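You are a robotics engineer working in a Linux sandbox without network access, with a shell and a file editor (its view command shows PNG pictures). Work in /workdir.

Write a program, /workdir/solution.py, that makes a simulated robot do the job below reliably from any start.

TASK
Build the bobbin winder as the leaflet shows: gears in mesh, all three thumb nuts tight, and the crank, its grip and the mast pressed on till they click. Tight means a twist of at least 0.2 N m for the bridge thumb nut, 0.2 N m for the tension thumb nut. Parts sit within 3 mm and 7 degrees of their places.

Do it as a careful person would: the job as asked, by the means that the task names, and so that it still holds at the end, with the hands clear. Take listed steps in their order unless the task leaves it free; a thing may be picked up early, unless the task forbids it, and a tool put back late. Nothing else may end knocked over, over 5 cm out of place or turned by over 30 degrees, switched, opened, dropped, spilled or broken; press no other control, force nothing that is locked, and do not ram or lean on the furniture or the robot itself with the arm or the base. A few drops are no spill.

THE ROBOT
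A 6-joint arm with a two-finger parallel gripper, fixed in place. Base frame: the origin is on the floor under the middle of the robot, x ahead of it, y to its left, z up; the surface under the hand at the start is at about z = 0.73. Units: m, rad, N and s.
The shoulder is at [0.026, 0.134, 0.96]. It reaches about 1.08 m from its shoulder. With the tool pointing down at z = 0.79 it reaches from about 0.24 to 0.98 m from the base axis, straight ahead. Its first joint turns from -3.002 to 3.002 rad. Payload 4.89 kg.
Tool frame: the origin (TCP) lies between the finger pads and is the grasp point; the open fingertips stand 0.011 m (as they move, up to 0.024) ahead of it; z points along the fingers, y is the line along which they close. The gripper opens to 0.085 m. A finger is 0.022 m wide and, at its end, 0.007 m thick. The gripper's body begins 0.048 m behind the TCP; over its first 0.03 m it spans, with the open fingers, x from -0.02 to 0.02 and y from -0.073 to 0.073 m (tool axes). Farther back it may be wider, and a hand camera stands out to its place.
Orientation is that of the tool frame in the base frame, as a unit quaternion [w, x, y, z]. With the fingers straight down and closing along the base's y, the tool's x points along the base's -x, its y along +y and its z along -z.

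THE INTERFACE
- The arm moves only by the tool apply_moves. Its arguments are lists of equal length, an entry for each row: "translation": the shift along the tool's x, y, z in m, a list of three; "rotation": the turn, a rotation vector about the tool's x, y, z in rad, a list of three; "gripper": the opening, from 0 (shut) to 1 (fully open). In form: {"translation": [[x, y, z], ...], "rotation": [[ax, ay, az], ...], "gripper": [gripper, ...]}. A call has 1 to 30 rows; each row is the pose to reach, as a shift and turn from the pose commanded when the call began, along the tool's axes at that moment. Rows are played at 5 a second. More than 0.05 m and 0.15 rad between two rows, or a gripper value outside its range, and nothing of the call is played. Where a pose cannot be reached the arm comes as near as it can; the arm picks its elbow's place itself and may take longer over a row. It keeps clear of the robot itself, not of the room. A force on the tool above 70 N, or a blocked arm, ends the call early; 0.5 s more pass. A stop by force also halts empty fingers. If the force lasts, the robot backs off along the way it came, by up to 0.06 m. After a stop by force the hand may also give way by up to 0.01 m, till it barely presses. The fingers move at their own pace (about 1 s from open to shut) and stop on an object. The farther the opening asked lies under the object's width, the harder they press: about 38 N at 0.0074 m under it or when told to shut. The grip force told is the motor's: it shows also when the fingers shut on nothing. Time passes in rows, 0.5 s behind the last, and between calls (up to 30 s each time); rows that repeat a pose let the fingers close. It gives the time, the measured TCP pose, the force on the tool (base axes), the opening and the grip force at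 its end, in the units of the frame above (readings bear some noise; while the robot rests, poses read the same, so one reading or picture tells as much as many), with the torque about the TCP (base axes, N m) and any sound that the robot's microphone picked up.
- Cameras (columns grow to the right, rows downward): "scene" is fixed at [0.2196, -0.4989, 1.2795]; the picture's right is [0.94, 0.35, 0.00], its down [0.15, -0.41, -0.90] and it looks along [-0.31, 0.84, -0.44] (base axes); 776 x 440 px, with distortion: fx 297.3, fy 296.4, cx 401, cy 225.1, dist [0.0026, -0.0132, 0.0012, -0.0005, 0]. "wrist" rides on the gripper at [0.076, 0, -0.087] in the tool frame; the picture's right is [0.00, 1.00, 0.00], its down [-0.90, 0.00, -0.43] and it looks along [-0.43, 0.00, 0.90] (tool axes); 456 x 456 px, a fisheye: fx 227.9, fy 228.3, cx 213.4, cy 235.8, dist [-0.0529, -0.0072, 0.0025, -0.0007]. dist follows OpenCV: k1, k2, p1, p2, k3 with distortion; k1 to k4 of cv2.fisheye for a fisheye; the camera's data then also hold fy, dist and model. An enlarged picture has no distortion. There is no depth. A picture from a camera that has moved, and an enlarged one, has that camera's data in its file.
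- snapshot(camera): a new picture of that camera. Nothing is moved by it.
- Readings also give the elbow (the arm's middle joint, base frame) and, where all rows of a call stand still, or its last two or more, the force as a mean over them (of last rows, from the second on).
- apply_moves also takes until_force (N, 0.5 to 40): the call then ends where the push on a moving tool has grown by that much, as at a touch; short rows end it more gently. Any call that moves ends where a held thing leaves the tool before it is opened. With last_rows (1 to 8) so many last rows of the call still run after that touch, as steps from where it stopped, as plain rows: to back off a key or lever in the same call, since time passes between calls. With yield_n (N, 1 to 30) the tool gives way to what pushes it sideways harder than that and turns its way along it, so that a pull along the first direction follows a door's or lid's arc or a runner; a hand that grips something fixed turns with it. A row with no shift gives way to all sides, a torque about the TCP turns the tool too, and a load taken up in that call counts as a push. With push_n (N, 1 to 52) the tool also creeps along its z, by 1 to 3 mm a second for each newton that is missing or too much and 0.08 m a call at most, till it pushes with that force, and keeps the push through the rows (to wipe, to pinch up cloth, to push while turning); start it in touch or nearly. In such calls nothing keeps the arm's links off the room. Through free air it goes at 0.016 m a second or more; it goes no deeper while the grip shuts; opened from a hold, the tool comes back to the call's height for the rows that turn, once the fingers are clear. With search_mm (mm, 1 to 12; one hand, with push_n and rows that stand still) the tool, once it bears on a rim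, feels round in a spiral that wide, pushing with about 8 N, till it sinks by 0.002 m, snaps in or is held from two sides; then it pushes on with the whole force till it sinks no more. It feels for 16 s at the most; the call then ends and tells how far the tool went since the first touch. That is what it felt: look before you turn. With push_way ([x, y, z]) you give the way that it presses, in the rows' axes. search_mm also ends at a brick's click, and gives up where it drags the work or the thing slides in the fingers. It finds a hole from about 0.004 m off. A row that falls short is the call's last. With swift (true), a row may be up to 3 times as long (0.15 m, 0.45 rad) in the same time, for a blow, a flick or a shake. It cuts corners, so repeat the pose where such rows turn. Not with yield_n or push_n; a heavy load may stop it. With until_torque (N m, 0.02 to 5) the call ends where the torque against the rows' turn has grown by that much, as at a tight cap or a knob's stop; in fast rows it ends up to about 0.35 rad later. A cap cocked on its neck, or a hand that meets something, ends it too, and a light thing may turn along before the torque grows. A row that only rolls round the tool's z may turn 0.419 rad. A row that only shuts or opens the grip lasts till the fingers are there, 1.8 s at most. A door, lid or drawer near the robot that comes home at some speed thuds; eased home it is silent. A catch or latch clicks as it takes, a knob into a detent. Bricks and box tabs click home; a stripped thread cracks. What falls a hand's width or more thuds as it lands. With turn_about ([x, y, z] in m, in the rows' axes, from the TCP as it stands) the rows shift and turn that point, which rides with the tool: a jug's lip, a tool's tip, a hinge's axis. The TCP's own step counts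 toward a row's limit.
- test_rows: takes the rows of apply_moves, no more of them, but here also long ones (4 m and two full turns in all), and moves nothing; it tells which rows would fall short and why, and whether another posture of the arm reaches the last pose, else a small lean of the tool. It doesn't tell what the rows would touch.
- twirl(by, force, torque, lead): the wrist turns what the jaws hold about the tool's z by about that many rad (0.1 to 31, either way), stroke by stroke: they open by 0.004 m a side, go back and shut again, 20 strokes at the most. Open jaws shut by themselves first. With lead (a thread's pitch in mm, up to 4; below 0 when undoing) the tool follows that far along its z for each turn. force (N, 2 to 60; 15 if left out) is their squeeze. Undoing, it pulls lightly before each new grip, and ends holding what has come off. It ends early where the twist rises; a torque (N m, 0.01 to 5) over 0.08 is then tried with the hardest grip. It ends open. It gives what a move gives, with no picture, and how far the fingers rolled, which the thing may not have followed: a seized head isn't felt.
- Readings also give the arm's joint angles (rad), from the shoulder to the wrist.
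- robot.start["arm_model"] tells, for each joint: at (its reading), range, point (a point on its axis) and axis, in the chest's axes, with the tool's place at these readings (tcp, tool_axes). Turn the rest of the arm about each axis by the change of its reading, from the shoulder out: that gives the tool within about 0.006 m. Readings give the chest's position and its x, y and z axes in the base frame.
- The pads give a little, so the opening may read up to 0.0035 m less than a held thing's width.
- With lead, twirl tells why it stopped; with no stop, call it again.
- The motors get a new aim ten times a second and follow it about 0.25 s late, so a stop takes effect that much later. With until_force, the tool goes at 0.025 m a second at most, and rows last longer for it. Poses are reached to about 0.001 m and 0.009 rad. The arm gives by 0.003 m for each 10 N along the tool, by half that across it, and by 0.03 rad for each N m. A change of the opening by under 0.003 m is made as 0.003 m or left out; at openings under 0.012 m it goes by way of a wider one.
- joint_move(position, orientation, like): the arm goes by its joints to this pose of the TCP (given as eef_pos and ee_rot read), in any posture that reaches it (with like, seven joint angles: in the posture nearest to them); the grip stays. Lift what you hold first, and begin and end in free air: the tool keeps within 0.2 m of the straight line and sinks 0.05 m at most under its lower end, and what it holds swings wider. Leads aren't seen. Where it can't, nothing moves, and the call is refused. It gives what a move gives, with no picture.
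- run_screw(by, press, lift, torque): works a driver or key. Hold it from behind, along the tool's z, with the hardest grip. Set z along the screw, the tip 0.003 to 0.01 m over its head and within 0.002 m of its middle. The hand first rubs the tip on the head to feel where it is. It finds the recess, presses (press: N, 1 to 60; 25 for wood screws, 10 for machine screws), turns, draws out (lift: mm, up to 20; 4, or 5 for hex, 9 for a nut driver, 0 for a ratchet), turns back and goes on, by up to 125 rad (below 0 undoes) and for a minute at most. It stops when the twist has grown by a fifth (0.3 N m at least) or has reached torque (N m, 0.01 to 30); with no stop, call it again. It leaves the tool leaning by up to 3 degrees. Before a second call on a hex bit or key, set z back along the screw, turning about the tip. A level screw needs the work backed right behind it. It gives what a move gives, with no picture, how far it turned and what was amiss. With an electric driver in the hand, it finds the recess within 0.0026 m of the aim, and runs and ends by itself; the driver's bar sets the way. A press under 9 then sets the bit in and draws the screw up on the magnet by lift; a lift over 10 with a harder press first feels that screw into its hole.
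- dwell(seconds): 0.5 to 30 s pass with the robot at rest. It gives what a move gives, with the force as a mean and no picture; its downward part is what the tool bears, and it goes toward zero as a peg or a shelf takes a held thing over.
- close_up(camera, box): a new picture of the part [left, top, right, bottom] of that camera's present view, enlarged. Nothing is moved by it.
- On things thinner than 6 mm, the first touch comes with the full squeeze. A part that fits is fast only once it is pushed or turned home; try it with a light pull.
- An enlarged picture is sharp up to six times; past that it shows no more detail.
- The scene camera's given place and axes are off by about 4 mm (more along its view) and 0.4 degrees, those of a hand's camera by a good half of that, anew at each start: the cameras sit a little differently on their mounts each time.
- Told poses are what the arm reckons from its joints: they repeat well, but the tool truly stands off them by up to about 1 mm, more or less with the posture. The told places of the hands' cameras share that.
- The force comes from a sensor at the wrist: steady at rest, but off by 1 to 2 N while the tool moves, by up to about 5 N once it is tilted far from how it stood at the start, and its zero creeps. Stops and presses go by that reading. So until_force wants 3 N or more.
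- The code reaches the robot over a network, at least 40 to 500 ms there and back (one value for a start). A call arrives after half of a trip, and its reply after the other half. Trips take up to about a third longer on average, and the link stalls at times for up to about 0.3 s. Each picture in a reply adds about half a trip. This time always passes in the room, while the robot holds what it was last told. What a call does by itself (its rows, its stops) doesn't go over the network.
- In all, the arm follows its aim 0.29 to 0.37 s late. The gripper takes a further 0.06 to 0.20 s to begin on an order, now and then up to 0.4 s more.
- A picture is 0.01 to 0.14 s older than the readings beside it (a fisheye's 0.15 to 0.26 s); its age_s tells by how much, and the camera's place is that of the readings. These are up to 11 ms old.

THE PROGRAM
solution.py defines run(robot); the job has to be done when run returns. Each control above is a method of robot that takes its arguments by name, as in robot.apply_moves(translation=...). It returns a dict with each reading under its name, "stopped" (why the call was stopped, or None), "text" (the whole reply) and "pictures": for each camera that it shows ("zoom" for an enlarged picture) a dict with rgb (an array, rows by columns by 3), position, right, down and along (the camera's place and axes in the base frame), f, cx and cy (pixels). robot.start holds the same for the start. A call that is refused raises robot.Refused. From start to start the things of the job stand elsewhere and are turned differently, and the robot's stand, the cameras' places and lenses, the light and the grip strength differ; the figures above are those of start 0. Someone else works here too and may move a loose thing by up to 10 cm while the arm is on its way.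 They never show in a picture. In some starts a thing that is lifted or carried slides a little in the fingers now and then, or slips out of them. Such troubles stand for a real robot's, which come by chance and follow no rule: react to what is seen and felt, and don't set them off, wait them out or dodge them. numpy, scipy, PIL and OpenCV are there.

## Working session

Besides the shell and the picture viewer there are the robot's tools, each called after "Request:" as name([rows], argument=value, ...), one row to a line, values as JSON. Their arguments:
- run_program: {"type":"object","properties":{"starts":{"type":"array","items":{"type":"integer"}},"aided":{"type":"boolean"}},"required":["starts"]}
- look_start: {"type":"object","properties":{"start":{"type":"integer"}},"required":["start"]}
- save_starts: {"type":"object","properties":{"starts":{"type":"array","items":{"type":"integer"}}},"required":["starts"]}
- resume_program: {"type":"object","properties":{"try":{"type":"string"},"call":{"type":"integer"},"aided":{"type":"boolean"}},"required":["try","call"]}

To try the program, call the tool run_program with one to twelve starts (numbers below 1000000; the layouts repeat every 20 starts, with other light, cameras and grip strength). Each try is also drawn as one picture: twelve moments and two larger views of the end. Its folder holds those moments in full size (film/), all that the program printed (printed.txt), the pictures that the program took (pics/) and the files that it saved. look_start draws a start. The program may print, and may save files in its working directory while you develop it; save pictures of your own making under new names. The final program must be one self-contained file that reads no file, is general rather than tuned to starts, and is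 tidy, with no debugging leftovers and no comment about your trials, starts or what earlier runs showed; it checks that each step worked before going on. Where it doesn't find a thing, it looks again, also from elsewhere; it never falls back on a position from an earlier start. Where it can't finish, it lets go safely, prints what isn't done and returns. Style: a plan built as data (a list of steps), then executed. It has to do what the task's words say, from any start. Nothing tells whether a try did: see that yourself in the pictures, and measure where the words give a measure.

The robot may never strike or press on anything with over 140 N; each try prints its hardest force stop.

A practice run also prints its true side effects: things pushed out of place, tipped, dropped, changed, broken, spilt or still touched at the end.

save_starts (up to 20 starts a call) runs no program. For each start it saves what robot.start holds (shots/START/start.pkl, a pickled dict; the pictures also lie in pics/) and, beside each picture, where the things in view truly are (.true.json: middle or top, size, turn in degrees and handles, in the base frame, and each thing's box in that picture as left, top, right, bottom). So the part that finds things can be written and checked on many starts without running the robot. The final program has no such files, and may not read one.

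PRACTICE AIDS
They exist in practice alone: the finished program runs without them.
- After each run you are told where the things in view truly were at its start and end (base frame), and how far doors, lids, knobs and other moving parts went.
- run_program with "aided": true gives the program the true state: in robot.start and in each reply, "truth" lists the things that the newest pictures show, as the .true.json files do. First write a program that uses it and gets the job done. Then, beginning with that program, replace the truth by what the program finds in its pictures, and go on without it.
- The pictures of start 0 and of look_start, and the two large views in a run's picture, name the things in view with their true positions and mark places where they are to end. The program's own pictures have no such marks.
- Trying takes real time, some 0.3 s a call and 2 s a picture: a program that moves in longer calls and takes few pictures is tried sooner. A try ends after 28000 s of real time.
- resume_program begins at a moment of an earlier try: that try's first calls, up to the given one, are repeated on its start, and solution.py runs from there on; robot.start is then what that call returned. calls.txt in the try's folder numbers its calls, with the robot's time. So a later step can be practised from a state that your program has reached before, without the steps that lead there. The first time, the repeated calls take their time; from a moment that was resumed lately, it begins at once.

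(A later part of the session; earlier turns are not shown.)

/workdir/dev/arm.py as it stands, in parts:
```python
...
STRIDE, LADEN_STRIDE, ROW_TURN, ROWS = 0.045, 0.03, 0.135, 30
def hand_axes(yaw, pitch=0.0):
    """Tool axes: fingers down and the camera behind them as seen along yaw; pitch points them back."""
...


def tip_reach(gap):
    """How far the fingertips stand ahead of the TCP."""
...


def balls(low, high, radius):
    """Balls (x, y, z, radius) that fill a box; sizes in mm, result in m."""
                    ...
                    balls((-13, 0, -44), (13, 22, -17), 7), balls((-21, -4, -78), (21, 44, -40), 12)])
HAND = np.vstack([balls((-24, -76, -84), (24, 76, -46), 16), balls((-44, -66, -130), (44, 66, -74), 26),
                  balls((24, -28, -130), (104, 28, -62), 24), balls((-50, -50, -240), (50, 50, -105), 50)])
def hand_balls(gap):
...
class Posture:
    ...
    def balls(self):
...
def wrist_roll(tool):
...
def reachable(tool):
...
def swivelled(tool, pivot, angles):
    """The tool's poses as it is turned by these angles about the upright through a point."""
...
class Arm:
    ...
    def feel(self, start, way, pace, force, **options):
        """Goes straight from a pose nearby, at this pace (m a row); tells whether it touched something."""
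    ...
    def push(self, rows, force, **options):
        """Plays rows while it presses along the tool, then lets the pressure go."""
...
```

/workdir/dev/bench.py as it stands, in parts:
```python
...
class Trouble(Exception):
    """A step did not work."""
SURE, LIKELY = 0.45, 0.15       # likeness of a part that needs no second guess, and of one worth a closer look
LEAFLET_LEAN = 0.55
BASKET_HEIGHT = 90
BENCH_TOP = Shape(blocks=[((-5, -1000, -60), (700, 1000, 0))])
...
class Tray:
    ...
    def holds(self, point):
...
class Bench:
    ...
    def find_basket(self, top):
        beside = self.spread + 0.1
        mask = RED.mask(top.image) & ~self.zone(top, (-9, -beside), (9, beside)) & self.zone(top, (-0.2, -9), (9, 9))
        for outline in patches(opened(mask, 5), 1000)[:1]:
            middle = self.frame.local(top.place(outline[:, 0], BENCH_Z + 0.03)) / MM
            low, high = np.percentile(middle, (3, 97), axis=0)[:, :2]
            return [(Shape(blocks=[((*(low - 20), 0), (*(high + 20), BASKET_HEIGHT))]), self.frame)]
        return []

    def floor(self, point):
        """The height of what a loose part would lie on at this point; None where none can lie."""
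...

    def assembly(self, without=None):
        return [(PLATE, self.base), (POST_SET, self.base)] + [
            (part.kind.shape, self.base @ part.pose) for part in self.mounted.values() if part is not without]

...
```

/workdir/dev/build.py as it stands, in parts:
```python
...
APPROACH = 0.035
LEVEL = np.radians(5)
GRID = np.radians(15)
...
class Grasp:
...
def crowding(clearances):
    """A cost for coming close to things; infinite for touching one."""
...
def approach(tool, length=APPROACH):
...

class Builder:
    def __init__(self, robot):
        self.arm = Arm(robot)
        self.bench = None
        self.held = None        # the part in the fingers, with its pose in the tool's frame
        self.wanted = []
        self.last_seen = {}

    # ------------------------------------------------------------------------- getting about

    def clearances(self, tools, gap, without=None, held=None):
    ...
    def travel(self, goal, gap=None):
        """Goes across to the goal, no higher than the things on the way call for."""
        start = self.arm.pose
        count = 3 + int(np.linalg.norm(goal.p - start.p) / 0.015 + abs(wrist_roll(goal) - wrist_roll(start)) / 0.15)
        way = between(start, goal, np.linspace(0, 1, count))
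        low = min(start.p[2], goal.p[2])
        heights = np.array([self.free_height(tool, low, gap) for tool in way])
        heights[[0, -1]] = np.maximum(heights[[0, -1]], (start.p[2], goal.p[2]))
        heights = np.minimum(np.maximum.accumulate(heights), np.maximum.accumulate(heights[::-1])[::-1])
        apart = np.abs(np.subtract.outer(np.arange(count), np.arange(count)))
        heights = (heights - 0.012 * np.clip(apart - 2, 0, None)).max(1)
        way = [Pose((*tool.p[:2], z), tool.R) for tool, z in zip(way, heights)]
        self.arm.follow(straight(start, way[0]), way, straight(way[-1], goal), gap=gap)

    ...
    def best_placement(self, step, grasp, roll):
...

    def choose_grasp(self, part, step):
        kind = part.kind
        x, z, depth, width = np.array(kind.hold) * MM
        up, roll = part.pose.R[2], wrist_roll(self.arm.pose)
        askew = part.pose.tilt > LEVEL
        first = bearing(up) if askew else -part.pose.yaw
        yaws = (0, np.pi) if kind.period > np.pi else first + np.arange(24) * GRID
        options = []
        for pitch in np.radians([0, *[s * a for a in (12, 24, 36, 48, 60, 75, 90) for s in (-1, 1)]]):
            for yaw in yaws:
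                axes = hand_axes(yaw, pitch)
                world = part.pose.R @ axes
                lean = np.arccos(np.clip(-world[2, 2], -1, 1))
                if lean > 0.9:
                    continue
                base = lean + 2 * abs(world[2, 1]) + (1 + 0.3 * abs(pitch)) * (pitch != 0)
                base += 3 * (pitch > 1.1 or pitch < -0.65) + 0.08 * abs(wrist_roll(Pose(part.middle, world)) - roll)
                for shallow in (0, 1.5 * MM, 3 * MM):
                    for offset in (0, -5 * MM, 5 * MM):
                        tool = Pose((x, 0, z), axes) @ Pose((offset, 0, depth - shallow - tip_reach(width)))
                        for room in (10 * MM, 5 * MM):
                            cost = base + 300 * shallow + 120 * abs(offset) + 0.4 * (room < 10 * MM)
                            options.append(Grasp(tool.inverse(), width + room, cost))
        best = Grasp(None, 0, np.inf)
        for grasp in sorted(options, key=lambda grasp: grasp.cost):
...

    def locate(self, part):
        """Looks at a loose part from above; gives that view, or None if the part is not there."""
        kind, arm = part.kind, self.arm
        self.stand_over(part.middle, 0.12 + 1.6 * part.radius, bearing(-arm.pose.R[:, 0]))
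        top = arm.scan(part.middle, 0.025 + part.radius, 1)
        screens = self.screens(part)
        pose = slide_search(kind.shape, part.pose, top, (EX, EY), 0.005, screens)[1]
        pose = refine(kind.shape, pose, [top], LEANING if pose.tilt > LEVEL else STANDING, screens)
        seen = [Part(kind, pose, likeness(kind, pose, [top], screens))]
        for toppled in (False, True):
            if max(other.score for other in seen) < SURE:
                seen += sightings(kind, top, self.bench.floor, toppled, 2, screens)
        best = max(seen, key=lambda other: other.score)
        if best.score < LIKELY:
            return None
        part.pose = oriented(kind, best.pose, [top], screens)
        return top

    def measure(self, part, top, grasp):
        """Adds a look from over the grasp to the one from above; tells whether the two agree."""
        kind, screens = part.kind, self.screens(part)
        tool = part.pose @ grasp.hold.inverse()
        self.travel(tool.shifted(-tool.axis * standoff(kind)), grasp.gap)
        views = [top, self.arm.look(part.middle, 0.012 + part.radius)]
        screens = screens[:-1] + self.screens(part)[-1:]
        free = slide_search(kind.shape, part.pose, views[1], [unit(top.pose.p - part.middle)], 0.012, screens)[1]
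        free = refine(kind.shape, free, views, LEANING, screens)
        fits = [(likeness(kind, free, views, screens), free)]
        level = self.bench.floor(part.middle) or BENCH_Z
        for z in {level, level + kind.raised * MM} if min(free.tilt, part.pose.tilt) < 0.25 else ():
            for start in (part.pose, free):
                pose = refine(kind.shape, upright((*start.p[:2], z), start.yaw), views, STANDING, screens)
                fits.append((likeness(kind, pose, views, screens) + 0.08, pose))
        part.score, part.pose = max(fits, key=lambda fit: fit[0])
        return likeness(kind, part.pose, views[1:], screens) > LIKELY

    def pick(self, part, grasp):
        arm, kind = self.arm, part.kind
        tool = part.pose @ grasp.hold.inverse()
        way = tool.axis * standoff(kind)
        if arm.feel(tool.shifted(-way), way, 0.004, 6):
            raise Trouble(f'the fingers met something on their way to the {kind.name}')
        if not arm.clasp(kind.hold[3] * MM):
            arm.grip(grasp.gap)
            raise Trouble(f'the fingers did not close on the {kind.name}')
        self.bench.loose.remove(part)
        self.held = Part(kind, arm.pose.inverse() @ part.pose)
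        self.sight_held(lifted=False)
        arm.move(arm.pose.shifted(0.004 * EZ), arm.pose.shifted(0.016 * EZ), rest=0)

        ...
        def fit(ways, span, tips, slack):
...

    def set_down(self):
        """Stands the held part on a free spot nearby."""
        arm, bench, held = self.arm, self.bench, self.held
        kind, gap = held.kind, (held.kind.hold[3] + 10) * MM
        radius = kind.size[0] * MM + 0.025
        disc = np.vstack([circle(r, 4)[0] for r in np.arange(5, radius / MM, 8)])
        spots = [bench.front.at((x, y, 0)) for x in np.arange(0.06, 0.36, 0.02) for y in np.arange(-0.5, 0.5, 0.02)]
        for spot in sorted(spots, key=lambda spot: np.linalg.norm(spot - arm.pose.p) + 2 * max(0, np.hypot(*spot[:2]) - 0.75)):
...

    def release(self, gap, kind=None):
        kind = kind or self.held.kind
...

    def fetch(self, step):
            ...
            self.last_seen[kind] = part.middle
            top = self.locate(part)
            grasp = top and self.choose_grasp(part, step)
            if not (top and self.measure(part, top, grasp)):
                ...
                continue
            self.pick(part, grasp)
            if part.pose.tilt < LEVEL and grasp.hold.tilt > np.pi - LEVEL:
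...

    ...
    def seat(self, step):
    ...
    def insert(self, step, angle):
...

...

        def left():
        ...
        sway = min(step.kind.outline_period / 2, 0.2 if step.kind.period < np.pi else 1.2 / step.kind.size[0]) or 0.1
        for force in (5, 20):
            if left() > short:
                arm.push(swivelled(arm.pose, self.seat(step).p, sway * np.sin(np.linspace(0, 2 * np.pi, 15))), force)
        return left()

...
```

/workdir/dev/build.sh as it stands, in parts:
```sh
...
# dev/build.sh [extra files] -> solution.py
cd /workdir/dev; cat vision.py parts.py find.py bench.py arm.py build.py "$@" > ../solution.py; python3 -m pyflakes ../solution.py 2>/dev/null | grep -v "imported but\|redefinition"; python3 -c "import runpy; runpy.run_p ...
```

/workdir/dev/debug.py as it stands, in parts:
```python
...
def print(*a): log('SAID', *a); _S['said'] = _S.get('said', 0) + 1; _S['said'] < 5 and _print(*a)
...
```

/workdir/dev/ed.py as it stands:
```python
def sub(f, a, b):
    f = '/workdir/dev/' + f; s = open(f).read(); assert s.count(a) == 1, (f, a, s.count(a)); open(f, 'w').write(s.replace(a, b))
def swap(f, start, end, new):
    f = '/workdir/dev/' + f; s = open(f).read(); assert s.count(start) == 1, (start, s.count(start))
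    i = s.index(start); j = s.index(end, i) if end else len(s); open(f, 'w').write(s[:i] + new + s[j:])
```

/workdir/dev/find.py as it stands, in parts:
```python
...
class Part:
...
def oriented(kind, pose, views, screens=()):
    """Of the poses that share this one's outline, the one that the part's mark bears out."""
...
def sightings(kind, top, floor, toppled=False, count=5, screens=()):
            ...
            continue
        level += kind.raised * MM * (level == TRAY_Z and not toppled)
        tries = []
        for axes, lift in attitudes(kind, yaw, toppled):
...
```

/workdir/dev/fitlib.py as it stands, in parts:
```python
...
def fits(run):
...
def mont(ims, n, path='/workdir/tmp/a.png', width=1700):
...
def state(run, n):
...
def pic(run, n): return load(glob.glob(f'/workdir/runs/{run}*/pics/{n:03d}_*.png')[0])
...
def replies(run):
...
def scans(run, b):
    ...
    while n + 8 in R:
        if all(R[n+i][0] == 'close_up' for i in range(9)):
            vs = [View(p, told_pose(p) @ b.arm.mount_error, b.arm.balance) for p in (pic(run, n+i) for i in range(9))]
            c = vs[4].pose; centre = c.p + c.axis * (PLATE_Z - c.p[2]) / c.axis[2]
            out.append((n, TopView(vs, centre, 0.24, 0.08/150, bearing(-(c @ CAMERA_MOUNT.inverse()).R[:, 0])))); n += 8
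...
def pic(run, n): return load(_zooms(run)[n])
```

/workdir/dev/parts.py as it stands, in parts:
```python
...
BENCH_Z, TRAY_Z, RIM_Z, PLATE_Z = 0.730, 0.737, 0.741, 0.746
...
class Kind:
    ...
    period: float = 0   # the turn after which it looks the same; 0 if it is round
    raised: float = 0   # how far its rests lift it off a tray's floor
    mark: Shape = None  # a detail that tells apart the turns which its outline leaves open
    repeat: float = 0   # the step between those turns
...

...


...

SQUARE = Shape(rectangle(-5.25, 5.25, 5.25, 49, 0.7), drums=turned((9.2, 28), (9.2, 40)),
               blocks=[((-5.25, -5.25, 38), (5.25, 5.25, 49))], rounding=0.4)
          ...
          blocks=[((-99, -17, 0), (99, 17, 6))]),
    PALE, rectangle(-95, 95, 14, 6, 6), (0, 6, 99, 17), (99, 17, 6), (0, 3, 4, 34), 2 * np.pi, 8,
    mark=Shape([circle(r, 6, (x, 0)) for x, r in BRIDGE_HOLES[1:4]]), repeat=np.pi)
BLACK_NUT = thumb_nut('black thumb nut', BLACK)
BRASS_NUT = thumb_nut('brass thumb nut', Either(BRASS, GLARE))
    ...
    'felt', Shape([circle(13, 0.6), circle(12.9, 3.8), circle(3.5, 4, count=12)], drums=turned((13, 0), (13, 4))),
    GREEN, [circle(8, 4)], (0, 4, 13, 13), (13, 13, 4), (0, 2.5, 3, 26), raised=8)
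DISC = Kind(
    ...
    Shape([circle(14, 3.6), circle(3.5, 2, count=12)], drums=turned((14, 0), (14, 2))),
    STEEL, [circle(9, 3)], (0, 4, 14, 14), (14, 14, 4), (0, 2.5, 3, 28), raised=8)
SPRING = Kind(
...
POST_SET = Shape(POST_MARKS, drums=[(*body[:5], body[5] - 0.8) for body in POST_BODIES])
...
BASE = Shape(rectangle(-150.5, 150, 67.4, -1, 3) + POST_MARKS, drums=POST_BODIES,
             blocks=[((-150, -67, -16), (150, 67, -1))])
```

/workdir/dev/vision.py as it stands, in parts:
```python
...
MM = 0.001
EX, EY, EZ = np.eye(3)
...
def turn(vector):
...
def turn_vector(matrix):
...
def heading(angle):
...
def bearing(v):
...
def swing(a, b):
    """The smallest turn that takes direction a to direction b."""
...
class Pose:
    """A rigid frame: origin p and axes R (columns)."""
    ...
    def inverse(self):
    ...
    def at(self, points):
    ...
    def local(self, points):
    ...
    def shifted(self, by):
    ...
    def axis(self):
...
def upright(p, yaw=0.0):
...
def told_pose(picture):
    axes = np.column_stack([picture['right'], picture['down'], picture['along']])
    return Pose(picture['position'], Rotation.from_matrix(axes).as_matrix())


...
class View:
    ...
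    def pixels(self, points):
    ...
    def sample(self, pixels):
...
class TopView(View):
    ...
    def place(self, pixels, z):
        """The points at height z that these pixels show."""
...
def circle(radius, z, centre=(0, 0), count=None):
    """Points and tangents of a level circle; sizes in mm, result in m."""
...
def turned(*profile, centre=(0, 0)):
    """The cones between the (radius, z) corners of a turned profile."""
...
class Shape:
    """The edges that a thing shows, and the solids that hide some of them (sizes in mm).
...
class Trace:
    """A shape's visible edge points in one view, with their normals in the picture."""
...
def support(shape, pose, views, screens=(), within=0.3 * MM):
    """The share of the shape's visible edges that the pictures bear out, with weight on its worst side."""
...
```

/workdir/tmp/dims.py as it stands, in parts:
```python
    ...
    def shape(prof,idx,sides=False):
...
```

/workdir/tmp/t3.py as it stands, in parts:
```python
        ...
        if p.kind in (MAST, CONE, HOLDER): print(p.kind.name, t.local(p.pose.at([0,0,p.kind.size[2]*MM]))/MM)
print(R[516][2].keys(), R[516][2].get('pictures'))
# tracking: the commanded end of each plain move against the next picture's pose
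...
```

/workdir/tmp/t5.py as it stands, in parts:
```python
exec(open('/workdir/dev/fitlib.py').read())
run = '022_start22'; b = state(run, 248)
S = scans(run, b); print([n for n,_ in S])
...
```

```bash
cd /workdir && python3 - <<'P'
exec(open('/workdir/dev/fitlib.py').read())
run='022_start22'
R = replies(run); print(sum(R[n][0]=='close_up' for n in R), len(glob.glob(f'runs/{run}/pics/*_zoom.png')))
for n in (24,25,28,34): print(n, np.array(R[n][2]['pictures']['zoom']['position']), np.array(pic(run,n)['position']), np.array(R[n][2]['pictures']['zoom']['along']), np.array(pic(run,n)['along']))
b = state(run, 248)
for n, t in scans(run, b)[:3]: print(n, t.pose.p, t.place(t.size/2, .746), t.covered.mean(), t.pixels(np.array([[.645,-.009,.747]])))
P
```

```text
293 293
24 [0.68 0.18 1.16] [0.68 0.18 1.16] [ 0.31  0.3  -0.9 ] [ 0.31  0.3  -0.9 ]
25 [0.68 0.18 1.16] [0.68 0.18 1.16] [ 0.31  0.3  -0.9 ] [ 0.31  0.3  -0.9 ]
28 [0.68 0.18 1.16] [0.68 0.18 1.16] [ 0.31  0.3  -0.9 ] [ 0.31  0.3  -0.9 ]
34 [0.25 0.61 1.16] [0.25 0.61 1.16] [ 0.3  0.3 -0.9] [ 0.3  0.3 -0.9]
24 [0.68 0.18 1.16] [0.82 0.32 0.75] 0.6440093491594294 [[-216.36  651.49]]
34 [0.25 0.61 1.16] [0.39 0.75 0.75] 0.6474602233850243 [[-220.45 1798.23]]
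255 [0.18 0.79 1.16] [0.37 0.74 0.75] 0.6440093491594294 [[1318.67 1672.49]]
```

```bash
cd /workdir && python3 - <<'P'
exec(open('/workdir/dev/ed.py').read())
sub('fitlib.py', "c = vs[4].pose; centre = c.p + c.axis * (PLATE_Z - c.p[2]) / c.axis[2]", "c = vs[4].pose; L = vs[4].lens; ray = c.R @ np.r_[(vs[4].size/2 - (L['cx'], L['cy'])) / L['f'], 1]; centre = c.p + ray * (PLATE_Z - c.p[2]) / ray[2]")
P
python3 tmp/t5.py
```

```text
[24, 34, 255, 265, 275, 293, 303, 313, 331, 341, 351, 361, 371, 381, 391, 401, 411]
24 [(array([646.,  -6., 747.]), np.float64(0.28), 86), (array([646.,  -6., 747.]), np.float64(0.26), 86), (array([761.,  82., 743.]), np.float64(0.11), 75), (array([809., 133., 743.]), np.float64(0.1), 75), (array([582., 269., 743.]), np.float64(0.07), 74)]
[16.68  0.24  0.53]
411 [(array([645.,  -9., 746.]), 0.48, 80), (array([647.,  -8., 746.]), 0.28, 87), (array([760.,  81., 742.]), np.float64(0.11), 91), (array([812., 137., 742.]), np.float64(0.08), 91), (array([665., 342., 753.]), np.float64(0.05), 25)]
[15.93  0.24  0.52]
```

View /workdir/tmp/a.png

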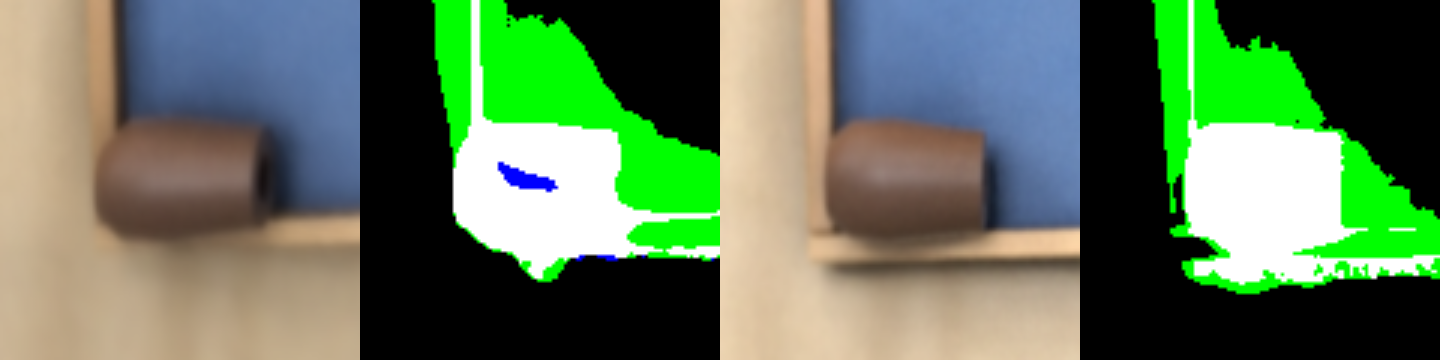

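```bash
cd /workdir && cat > tmp/t6.py <<'P'
exec(open('/workdir/dev/fitlib.py').read())
run = '022_start22'; b = state(run, 248); S = dict(scans(run, b)); ims = []
c = np.array([.171,.91,0]); tops = []
for n in (255, 265, 275, 293, 34, 351, 361): print(n, S[n].pose.p, S[n].place(S[n].size/2, .746))
box, bp = b.bench.furniture[1]
for z in (0.765, 0.79):
    row = []
    for n in (255, 34):
        t = S[n]; g = upright(c + z*EZ, b.bench.frame.yaw).at(np.dstack(list(np.meshgrid(np.linspace(-.2,.2,500), np.linspace(-.2,.2,500))) + [np.zeros((500,500))]))
        im = t.sample(t.pixels(g)); row.append(im)
    im = ((row[0] + row[1]) / 2).astype('u1').copy()
    for q in upright(c + z*EZ, b.bench.frame.yaw).local(bp.at(box.hull)): cv2.circle(im, (int(q[0]/.0008+250), int(q[1]/.0008+250)), 1, (255,0,255), -1)
    ims += [row[0].astype('u1')[...,::-1], im[...,::-1]]
mont(ims[:2]+ims[3:], 3)
P
python3 tmp/t6.py
```

```text
255 [0.18 0.79 1.16] [0.17 0.79 0.75]
265 [0.26 0.79 1.16] [0.25 0.79 0.75]
275 [0.11 0.64 1.15] [0.1  0.64 0.75]
293 [0.22 0.8  1.15] [0.21 0.81 0.75]
34 [0.25 0.61 1.16] [0.24 0.61 0.75]
351 [0.11 0.64 1.15] [0.1  0.64 0.75]
361 [0.46 0.59 1.16] [0.45 0.58 0.75]
```

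View /workdir/tmp/a.png

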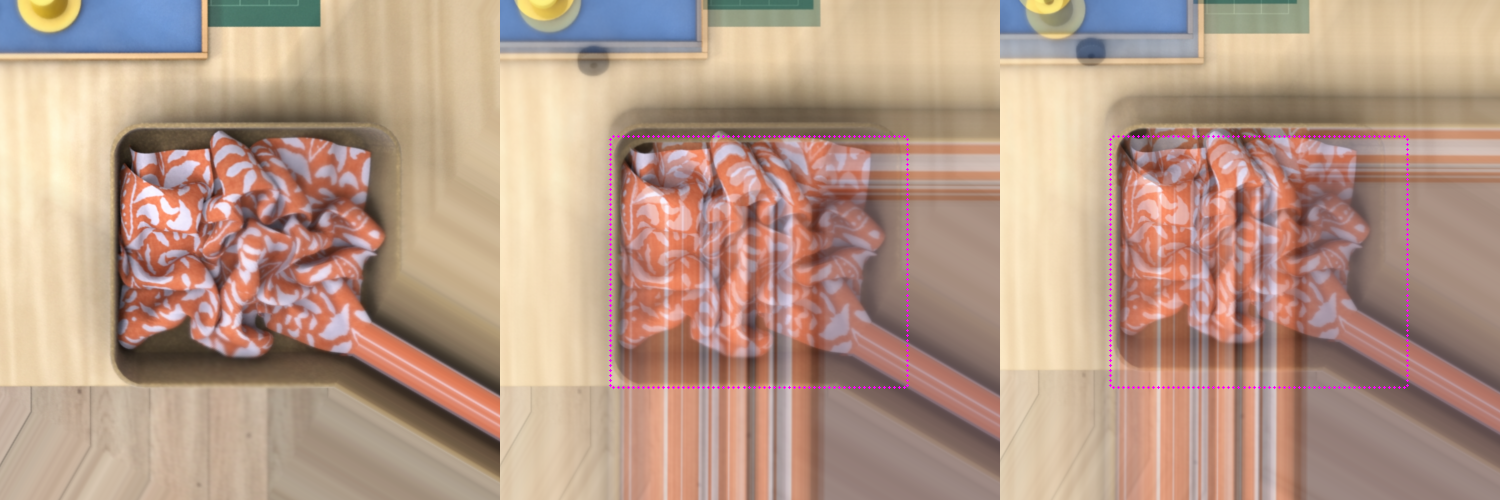

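```bash
cd /workdir && python3 - <<'P'
exec(open('/workdir/dev/ed.py').read())
# basket, rests
sub('bench.py', "BASKET_HEIGHT = 90", "BASKET_HEIGHT, BASKET_WALL = 75, 35")
sub('bench.py', "((*(low - 20), 0), (*(high + 20), BASKET_HEIGHT))", "((*(low - BASKET_WALL), 0), (*(high + BASKET_WALL), BASKET_HEIGHT))")
sub('parts.py', "    raised: float = 0   # how far its rests lift it off a tray's floor\n", "    rests: Shape = None     # what it lies on in its tray\n")
sub('parts.py', "(0, 3, 4, 34), 2 * np.pi, 8,\n", "(0, 3, 4, 34), 2 * np.pi,\n    rests=Shape(blocks=[((x - 6, -13, -REST), (x + 6, 13, 0)) for x in (-67, 67)]),\n")
sub('parts.py', "(0, 2.5, 3, 26), raised=8)", "(0, 2.5, 3, 26), rests=PEG)")
sub('parts.py', "(0, 2.5, 3, 28), raised=8)", "(0, 2.5, 3, 28), rests=PEG)")
sub('parts.py', "SQUARE = Shape(", "REST = 8\nPEG = Shape(drums=turned((7, -REST), (7, 0)))\nSQUARE = Shape(")
sub('find.py', "        level += kind.raised * MM * (level == TRAY_Z and not toppled)\n", "        level += REST * MM * (kind.rests is not None and level == TRAY_Z and not toppled)\n")
sub('build.py', "{level, level + kind.raised * MM}", "{level, level + REST * MM * (kind.rests is not None)}")
sub('arm.py', "balls((-44, -66, -130), (44, 66, -74), 26)", "balls((-50, -66, -130), (50, 66, -76), 18)")
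sub('bench.py', '''    def assembly(self, without=None):''', '''    def settle(self, part, pose, eye):
        """Gives a part a fitted pose: without a spin that cannot show, and not sunk into the floor."""
        pose = Pose(pose.p, pose.R if part.kind.period else swing(part.pose.axis, pose.axis) @ part.pose.R)
        lowest = min(pose.at(part.kind.shape.hull), key=lambda point: point[2])
        ray = eye - pose.p
        part.pose = pose.shifted(ray / ray[2] * max(0, (self.floor(lowest) or BENCH_Z) - lowest[2] - MM))

    def assembly(self, without=None):''')
sub('build.py', "        part.pose = oriented(kind, best.pose, [top], screens)\n", "        self.bench.settle(part, oriented(kind, best.pose, [top], screens), top.pose.p)\n")
sub('build.py', "        part.score, part.pose = max(fits, key=lambda fit: fit[0])\n", "        part.score, pose = max(fits, key=lambda fit: fit[0])\n        self.bench.settle(part, pose, top.pose.p)\n")
sub('build.py', "        self.last_seen = {}\n", "        self.last_seen = {}\n        self.bumps = []         # where the hand has met something that it did not know of\n")
swap('build.py', "    def choose_grasp(self, part, step):", "    def locate(self, part):", '''    def choose_grasp(self, part, step):
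        best = Grasp(None, 0, np.inf)
        for grasp in sorted(grasps(part, wrist_roll(self.arm.pose)), key=lambda grasp: grasp.cost):
            if grasp.cost >= best.cost - 0.3:
                break
            tool = part.pose @ grasp.hold.inverse()
            if reachable(tool) and reachable(tool.shifted(0.1 * EZ - APPROACH * tool.axis)):
                grasp.cost += crowding(self.clearances(approach(tool), grasp.gap, part))
                grasp.cost += sum(4 * np.exp(-apart(tool, bump) / 0.03) for bump in self.bumps)
                if part.kind.period > np.pi and grasp.cost < best.cost:
                    grasp.cost += min(3.0, self.best_placement(step, grasp, wrist_roll(tool))[0])
                best = min(best, grasp, key=lambda grasp: grasp.cost)
        if best.hold is None:
            raise Trouble(f'the fingers cannot get at the {part.kind.name}')
        return best

''')
sub('build.py', '''class Builder:
''', '''def apart(a, b):
    """How far two poses differ (m), a turn counting by what it does to a point 0.1 m off."""
    return np.linalg.norm(a.p - b.p) + 0.1 * np.linalg.norm(turn_vector(a.R.T @ b.R))


def can_stand(hold, gap):
    """Whether a part held so can be stood on a flat top without the hand touching it."""
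    hand = hand_balls(gap)
    return (hold.local(hand[:, :3])[:, 2] - hand[:, 3]).min() > -2 * MM


def grasps(part, roll):
    """The ways to take hold of a part, each with a cost for leaning, shallow or off-centre holds."""
    kind, pose = part.kind, part.pose
    x, z, depth, width = np.array(kind.hold) * MM
    if kind.period > np.pi:
        level = pose.R.T @ turn(EZ * pose.yaw)
        frames = [turn(EZ * yaw) for yaw in (0, np.pi)]
        frames += [level @ frame for frame in frames] * (pose.tilt > LEVEL)
    else:
        first = bearing(pose.R[2]) if pose.tilt > LEVEL else -pose.yaw
        frames = [turn(EZ * (first + i * GRID)) for i in range(24)]
    for pitch in np.radians([0, *[s * a for a in (12, 24, 36, 48, 60, 75, 90) for s in (-1, 1)]]):
        for frame in frames:
            axes = frame @ hand_axes(0, pitch)
            world = pose.R @ axes
            lean = np.arccos(np.clip(-world[2, 2], -1, 1))
            if lean > 0.9:
                continue
            tool = Pose((x, 0, z), axes) @ Pose((0, 0, depth - tip_reach(width)))
            cost = lean + 2 * abs(world[2, 1]) + (1 + 0.3 * abs(pitch)) * (axes[2, 2] > -0.999)
            cost += 0.08 * abs(wrist_roll(Pose(part.middle, world)) - roll)
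            cost += 3 * (not can_stand(tool.inverse() @ Pose(-3 * MM * axes[:, 2]).inverse(), width + 0.01))
            for shallow in np.arange(0, depth + 0.6 * MM + 3 * MM * lean, 1.5 * MM):
                for offset in (0, -5 * MM, 5 * MM):
                    for room in (10 * MM, 5 * MM):
                        yield Grasp((tool @ Pose((offset, 0, -shallow))).inverse(), width + room,
                                    cost + 300 * shallow + 120 * abs(offset) + 0.4 * (room < 10 * MM))


def wiggle(tool, pivot, radius, sway):
    """Rows that shake the tool round its pose, sideways and about the upright through a point."""
    phases = np.linspace(0, 1, ROWS)
    turned_tools = swivelled(tool, pivot, sway * np.sin(4 * np.pi * phases))
    return [turned_tool.shifted(radius * np.sin(np.pi * phase) ** 2 * heading(7.4 * np.pi * phase))
            for turned_tool, phase in zip(turned_tools, phases)]


class Builder:
''')
sub('build.py', "not can_stand(tool.inverse() @ Pose(-3 * MM * axes[:, 2]).inverse(), width + 0.01)", "not can_stand(tool.shifted(-3 * MM * tool.axis).inverse(), width + 0.01)")
sub('build.py', "        apart = np.abs(np.subtract.outer(np.arange(count), np.arange(count)))\n        heights = (heights - 0.012 * np.clip(apart - 2, 0, None)).max(1)", "        steps = np.abs(np.subtract.outer(np.arange(count), np.arange(count)))\n        heights = (heights - 0.012 * np.clip(steps - 2, 0, None)).max(1)")
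sub('build.py', '''    def pick(self, part, grasp):''', '''    def close_in(self, part, step):
        """Settles on a grasp, with the hand over it; None if the part is not borne out."""
        top = self.locate(part)
        for _ in range(3 if top else 0):
            grasp = self.choose_grasp(part, step)
            before = part.pose
            if not self.measure(part, top, grasp):
                part.doubts += 1
                return None
            if apart(before, part.pose) < 0.005:
                return grasp
        part.doubts += 1 if top else 2
        return None

    def pick(self, part, grasp):''')
sub('build.py', '''            raise Trouble(f'the fingers met something on their way''', '''            self.bumps.append(tool)
            raise Trouble(f'the fingers met something on their way''')
sub('build.py', '''        self.bench.loose.remove(part)
        self.held = Part(''', '''        self.bench.loose.remove(part)
        if kind.rests and abs(part.pose.p[2] - TRAY_Z - REST * MM) < MM:
            self.bench.rests.append((kind.rests, part.pose))
        self.held = Part(''')
swap('build.py', "            top = self.locate(part)\n            grasp = top and", "            self.pick(part, grasp)", '''            grasp = self.close_in(part, step)
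            if grasp is None:
                if part.doubts > 1:
                    bench.loose.remove(part)
                    bench.refuted.append(part)
                continue
''')
swap('build.py', "    def set_down(self):", "    def release(self", '''    def free_place(self, rest, gap):
        """A pose nearby, with room round it, in which the held part can be put down; rest: how, on a floor at 0."""
        arm, bench, held = self.arm, self.bench, self.held
        hull = rest.at(held.kind.shape.hull[::3]) * (1, 1, 0)
        cloud = np.vstack([hull + 0.011 * ring * heading(a) for ring in (1, 2) for a in np.arange(6) * np.pi / 3])
        rim = cv2.convexHull(cloud[:, :2].astype(np.float32))[::2, 0]
        spots = [bench.front.at((x, y, 0)) for x in np.arange(0.06, 0.4, 0.02) for y in np.arange(-0.56, 0.57, 0.02)]
        for spot in sorted(spots, key=lambda spot: np.linalg.norm(spot - arm.pose.p) + 2 * max(0, np.hypot(*spot[:2]) - 0.75)):
            spot[2] = bench.floor(spot) or np.inf
            if spot[2] > TRAY_Z or bench.clearances(np.array([(*spot + 0.004 * EZ, 0)])).min() < 3.5 * MM:
                continue
            options = []
            for yaw in np.arange(12) * np.pi / 6:
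                place = upright(spot, bench.frame.yaw + yaw)
                tool = place @ rest @ held.pose.inverse()
                if (reachable(tool) and reachable(tool.shifted(0.1 * EZ))
                        and bench.clearances(np.c_[place.at(cloud + 0.004 * EZ), 0 * cloud[:, 0]]).min() > 3.5 * MM
                        and all(bench.floor(place.at((*corner, 0))) == spot[2] for corner in rim)):
                    room = self.clearances(approach(tool.shifted(4 * MM * EZ)) + [tool.shifted(0.03 * EZ)], gap)
                    cost = crowding(room) + 0.1 * abs(wrist_roll(tool) - wrist_roll(arm.pose))
                    options.append((cost, yaw, place @ rest))
            if options and min(options)[0] < 2:
                return min(options)[2]
        raise Trouble(f'there is no free spot for the {held.kind.name}')

    def set_down(self):
        """Puts the held part on a free spot nearby: upright, if the hand's hold allows that, or else as it hangs."""
        arm, held = self.arm, self.held
        kind, gap = held.kind, (held.kind.hold[3] + 10) * MM
        axes = np.eye(3) if can_stand(held.pose, gap) else (arm.pose @ held.pose).R
        hull = kind.shape.hull @ axes.T
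        pose = self.free_place(Pose(-np.r_[hull[:, :2].mean(0), hull[:, 2].min()], axes), gap)
        over = (pose @ held.pose.inverse()).shifted(0.02 * EZ)
        self.travel(over)
        arm.feel(over, -0.026 * EZ, 0.0015, 4)
        self.release(gap)
        self.bench.loose.append(Part(kind, pose, SURE))

''')
swap('build.py', "        for force in (5, 20):", "        return left()", '''        for force, radius in ((5, 1.2 * MM), (8, 2 * MM), (20, 0.8 * MM), (35, 0)):
            if left() > short:
                arm.push(wiggle(arm.pose, self.seat(step).p, radius, sway), force)
''')
P
grep -n "raised" dev/*.py; dev/build.sh debug.py
```

```text
(no output)
```

```bash
cd /workdir && for s in 20 21 22 24 25 26; do grep "sight_base" runs/022_start$s/log.txt | sed 's/.*sup \[//; s/\].*//' | tr '\n' ' '; echo; done; python3 - <<'P'
exec(open('/workdir/dev/fitlib.py').read())
for run in ('022_start22',):
    for d in fits(run):
        if d['who']=='sight_base':
            t = Trace(d['views'][0], POST_SET, d['out'], d['screens']); 
            print(d['tag'], len(t.local), round(support(POST_SET, d['out'], d['views'], d['screens']),2), round(support(BASE, d['out'], d['views'], d['screens'], within=0.6*MM),2), len(Trace(d['views'][0], BASE, d['out'], d['screens']).local), 'off:', round(support(POST_SET, d['out'].shifted((.012,.004,0)), d['views'], d['screens']),2), end=' | ')
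P
```

```text
0.64 0.88 0.84 0.87 0.0 0.94 0.74 0.08 0.5 0.0 0.86 
0.62 0.89 0.55 0.9 0.0 0.98 0.54 0.35 0.0 0.93 0.0 0.43 0.64 0.41 
0.68 0.66 0.69 0.79 0.0 0.98 0.41 0.38 0.0 0.6 0.0 0.47 0.0 0.89 0.9 0.74 0.92 0.76 0.93 
0.54 0.91 0.78 0.74 0.0 
0.56 0.6 0.53 0.51 0.0 0.99 0.95 0.0 0.51 0.61 0.54 
0.71 0.93 0.51 0.56 0.0 0.0 0.51 0.0 0.52 0.52 0.42 
spindle gear 213 0.68 0.74 335 off: 0.05 | large gear 106 0.66 0.67 214 off: 0.06 | middle gear 81 0.69 0.76 205 off: 0.05 | left spacer 108 0.79 0.59 264 off: 0.04 | right spacer 1 0.0 0.37 118 off: 0.02 | bridge 36 0.98 0.62 147 off: 0.04 | bridge 72 0.4 0.45 223 off: 0.04 | bridge 91 0.39 0.42 240 off: 0.03 | bridge 0 0.0 0.11 128 off: 0.0 | left thumb nut 108 0.6 0.5 302 off: 0.02 | right thumb nut 0 0.0 0.46 116 off: 0.06 | crank 144 0.47 0.4 389 off: 0.08 | crank 0 0.0 0.67 117 off: 0.03 | crank grip 36 0.89 0.57 220 off: 0.06 | crank grip 36 0.9 0.56 233 off: 0.09 | crank grip 23 0.74 0.46 138 off: 0.03 | felt 72 0.92 0.53 225 off: 0.02 | lower disc 108 0.76 0.51 224 off: 0.07 | upper disc 108 0.93 0.78 216 off: 0.04 | 
```

```bash
cd /workdir; ls dev; wc -l dev/*.py solution.py; cat dev/build.sh; ls runs | tail -20
```

```text
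arm.py
bench.py
build.py
build.sh
debug.py
ed.py
exp1.py
explib.py
find.py
fitlib.py
lg.sh
measure.py
mock.py
mont.py
parts.py
resume.sh
stitch.py
vision.py
x1.py
   216 dev/arm.py
   161 dev/bench.py
   666 dev/build.py
   102 dev/debug.py
     5 dev/ed.py
    31 dev/exp1.py
    22 dev/explib.py
   144 dev/find.py
    92 dev/fitlib.py
    32 dev/measure.py
    25 dev/mock.py
     6 dev/mont.py
   139 dev/parts.py
    25 dev/stitch.py
   480 dev/vision.py
    19 dev/x1.py
  1908 solution.py
  4073 total
#!/bin/bash
# dev/build.sh [extra files] -> solution.py
cd /workdir/dev; cat vision.py parts.py find.py bench.py arm.py build.py "$@" > ../solution.py; python3 -m pyflakes ../solution.py 2>/dev/null | grep -v "imported but\|redefinition"; python3 -c "import runpy; runpy.run_path('/workdir/solution.py')"
011_start9
012_start0
013_start0
014_start0
015_start0
015_start2
015_start3
016_start2
017_start2
017_start3
018_start3
019_start3
020_start3
021_start3
022_start20
022_start21
022_start22
022_start24
022_start25
022_start26
```

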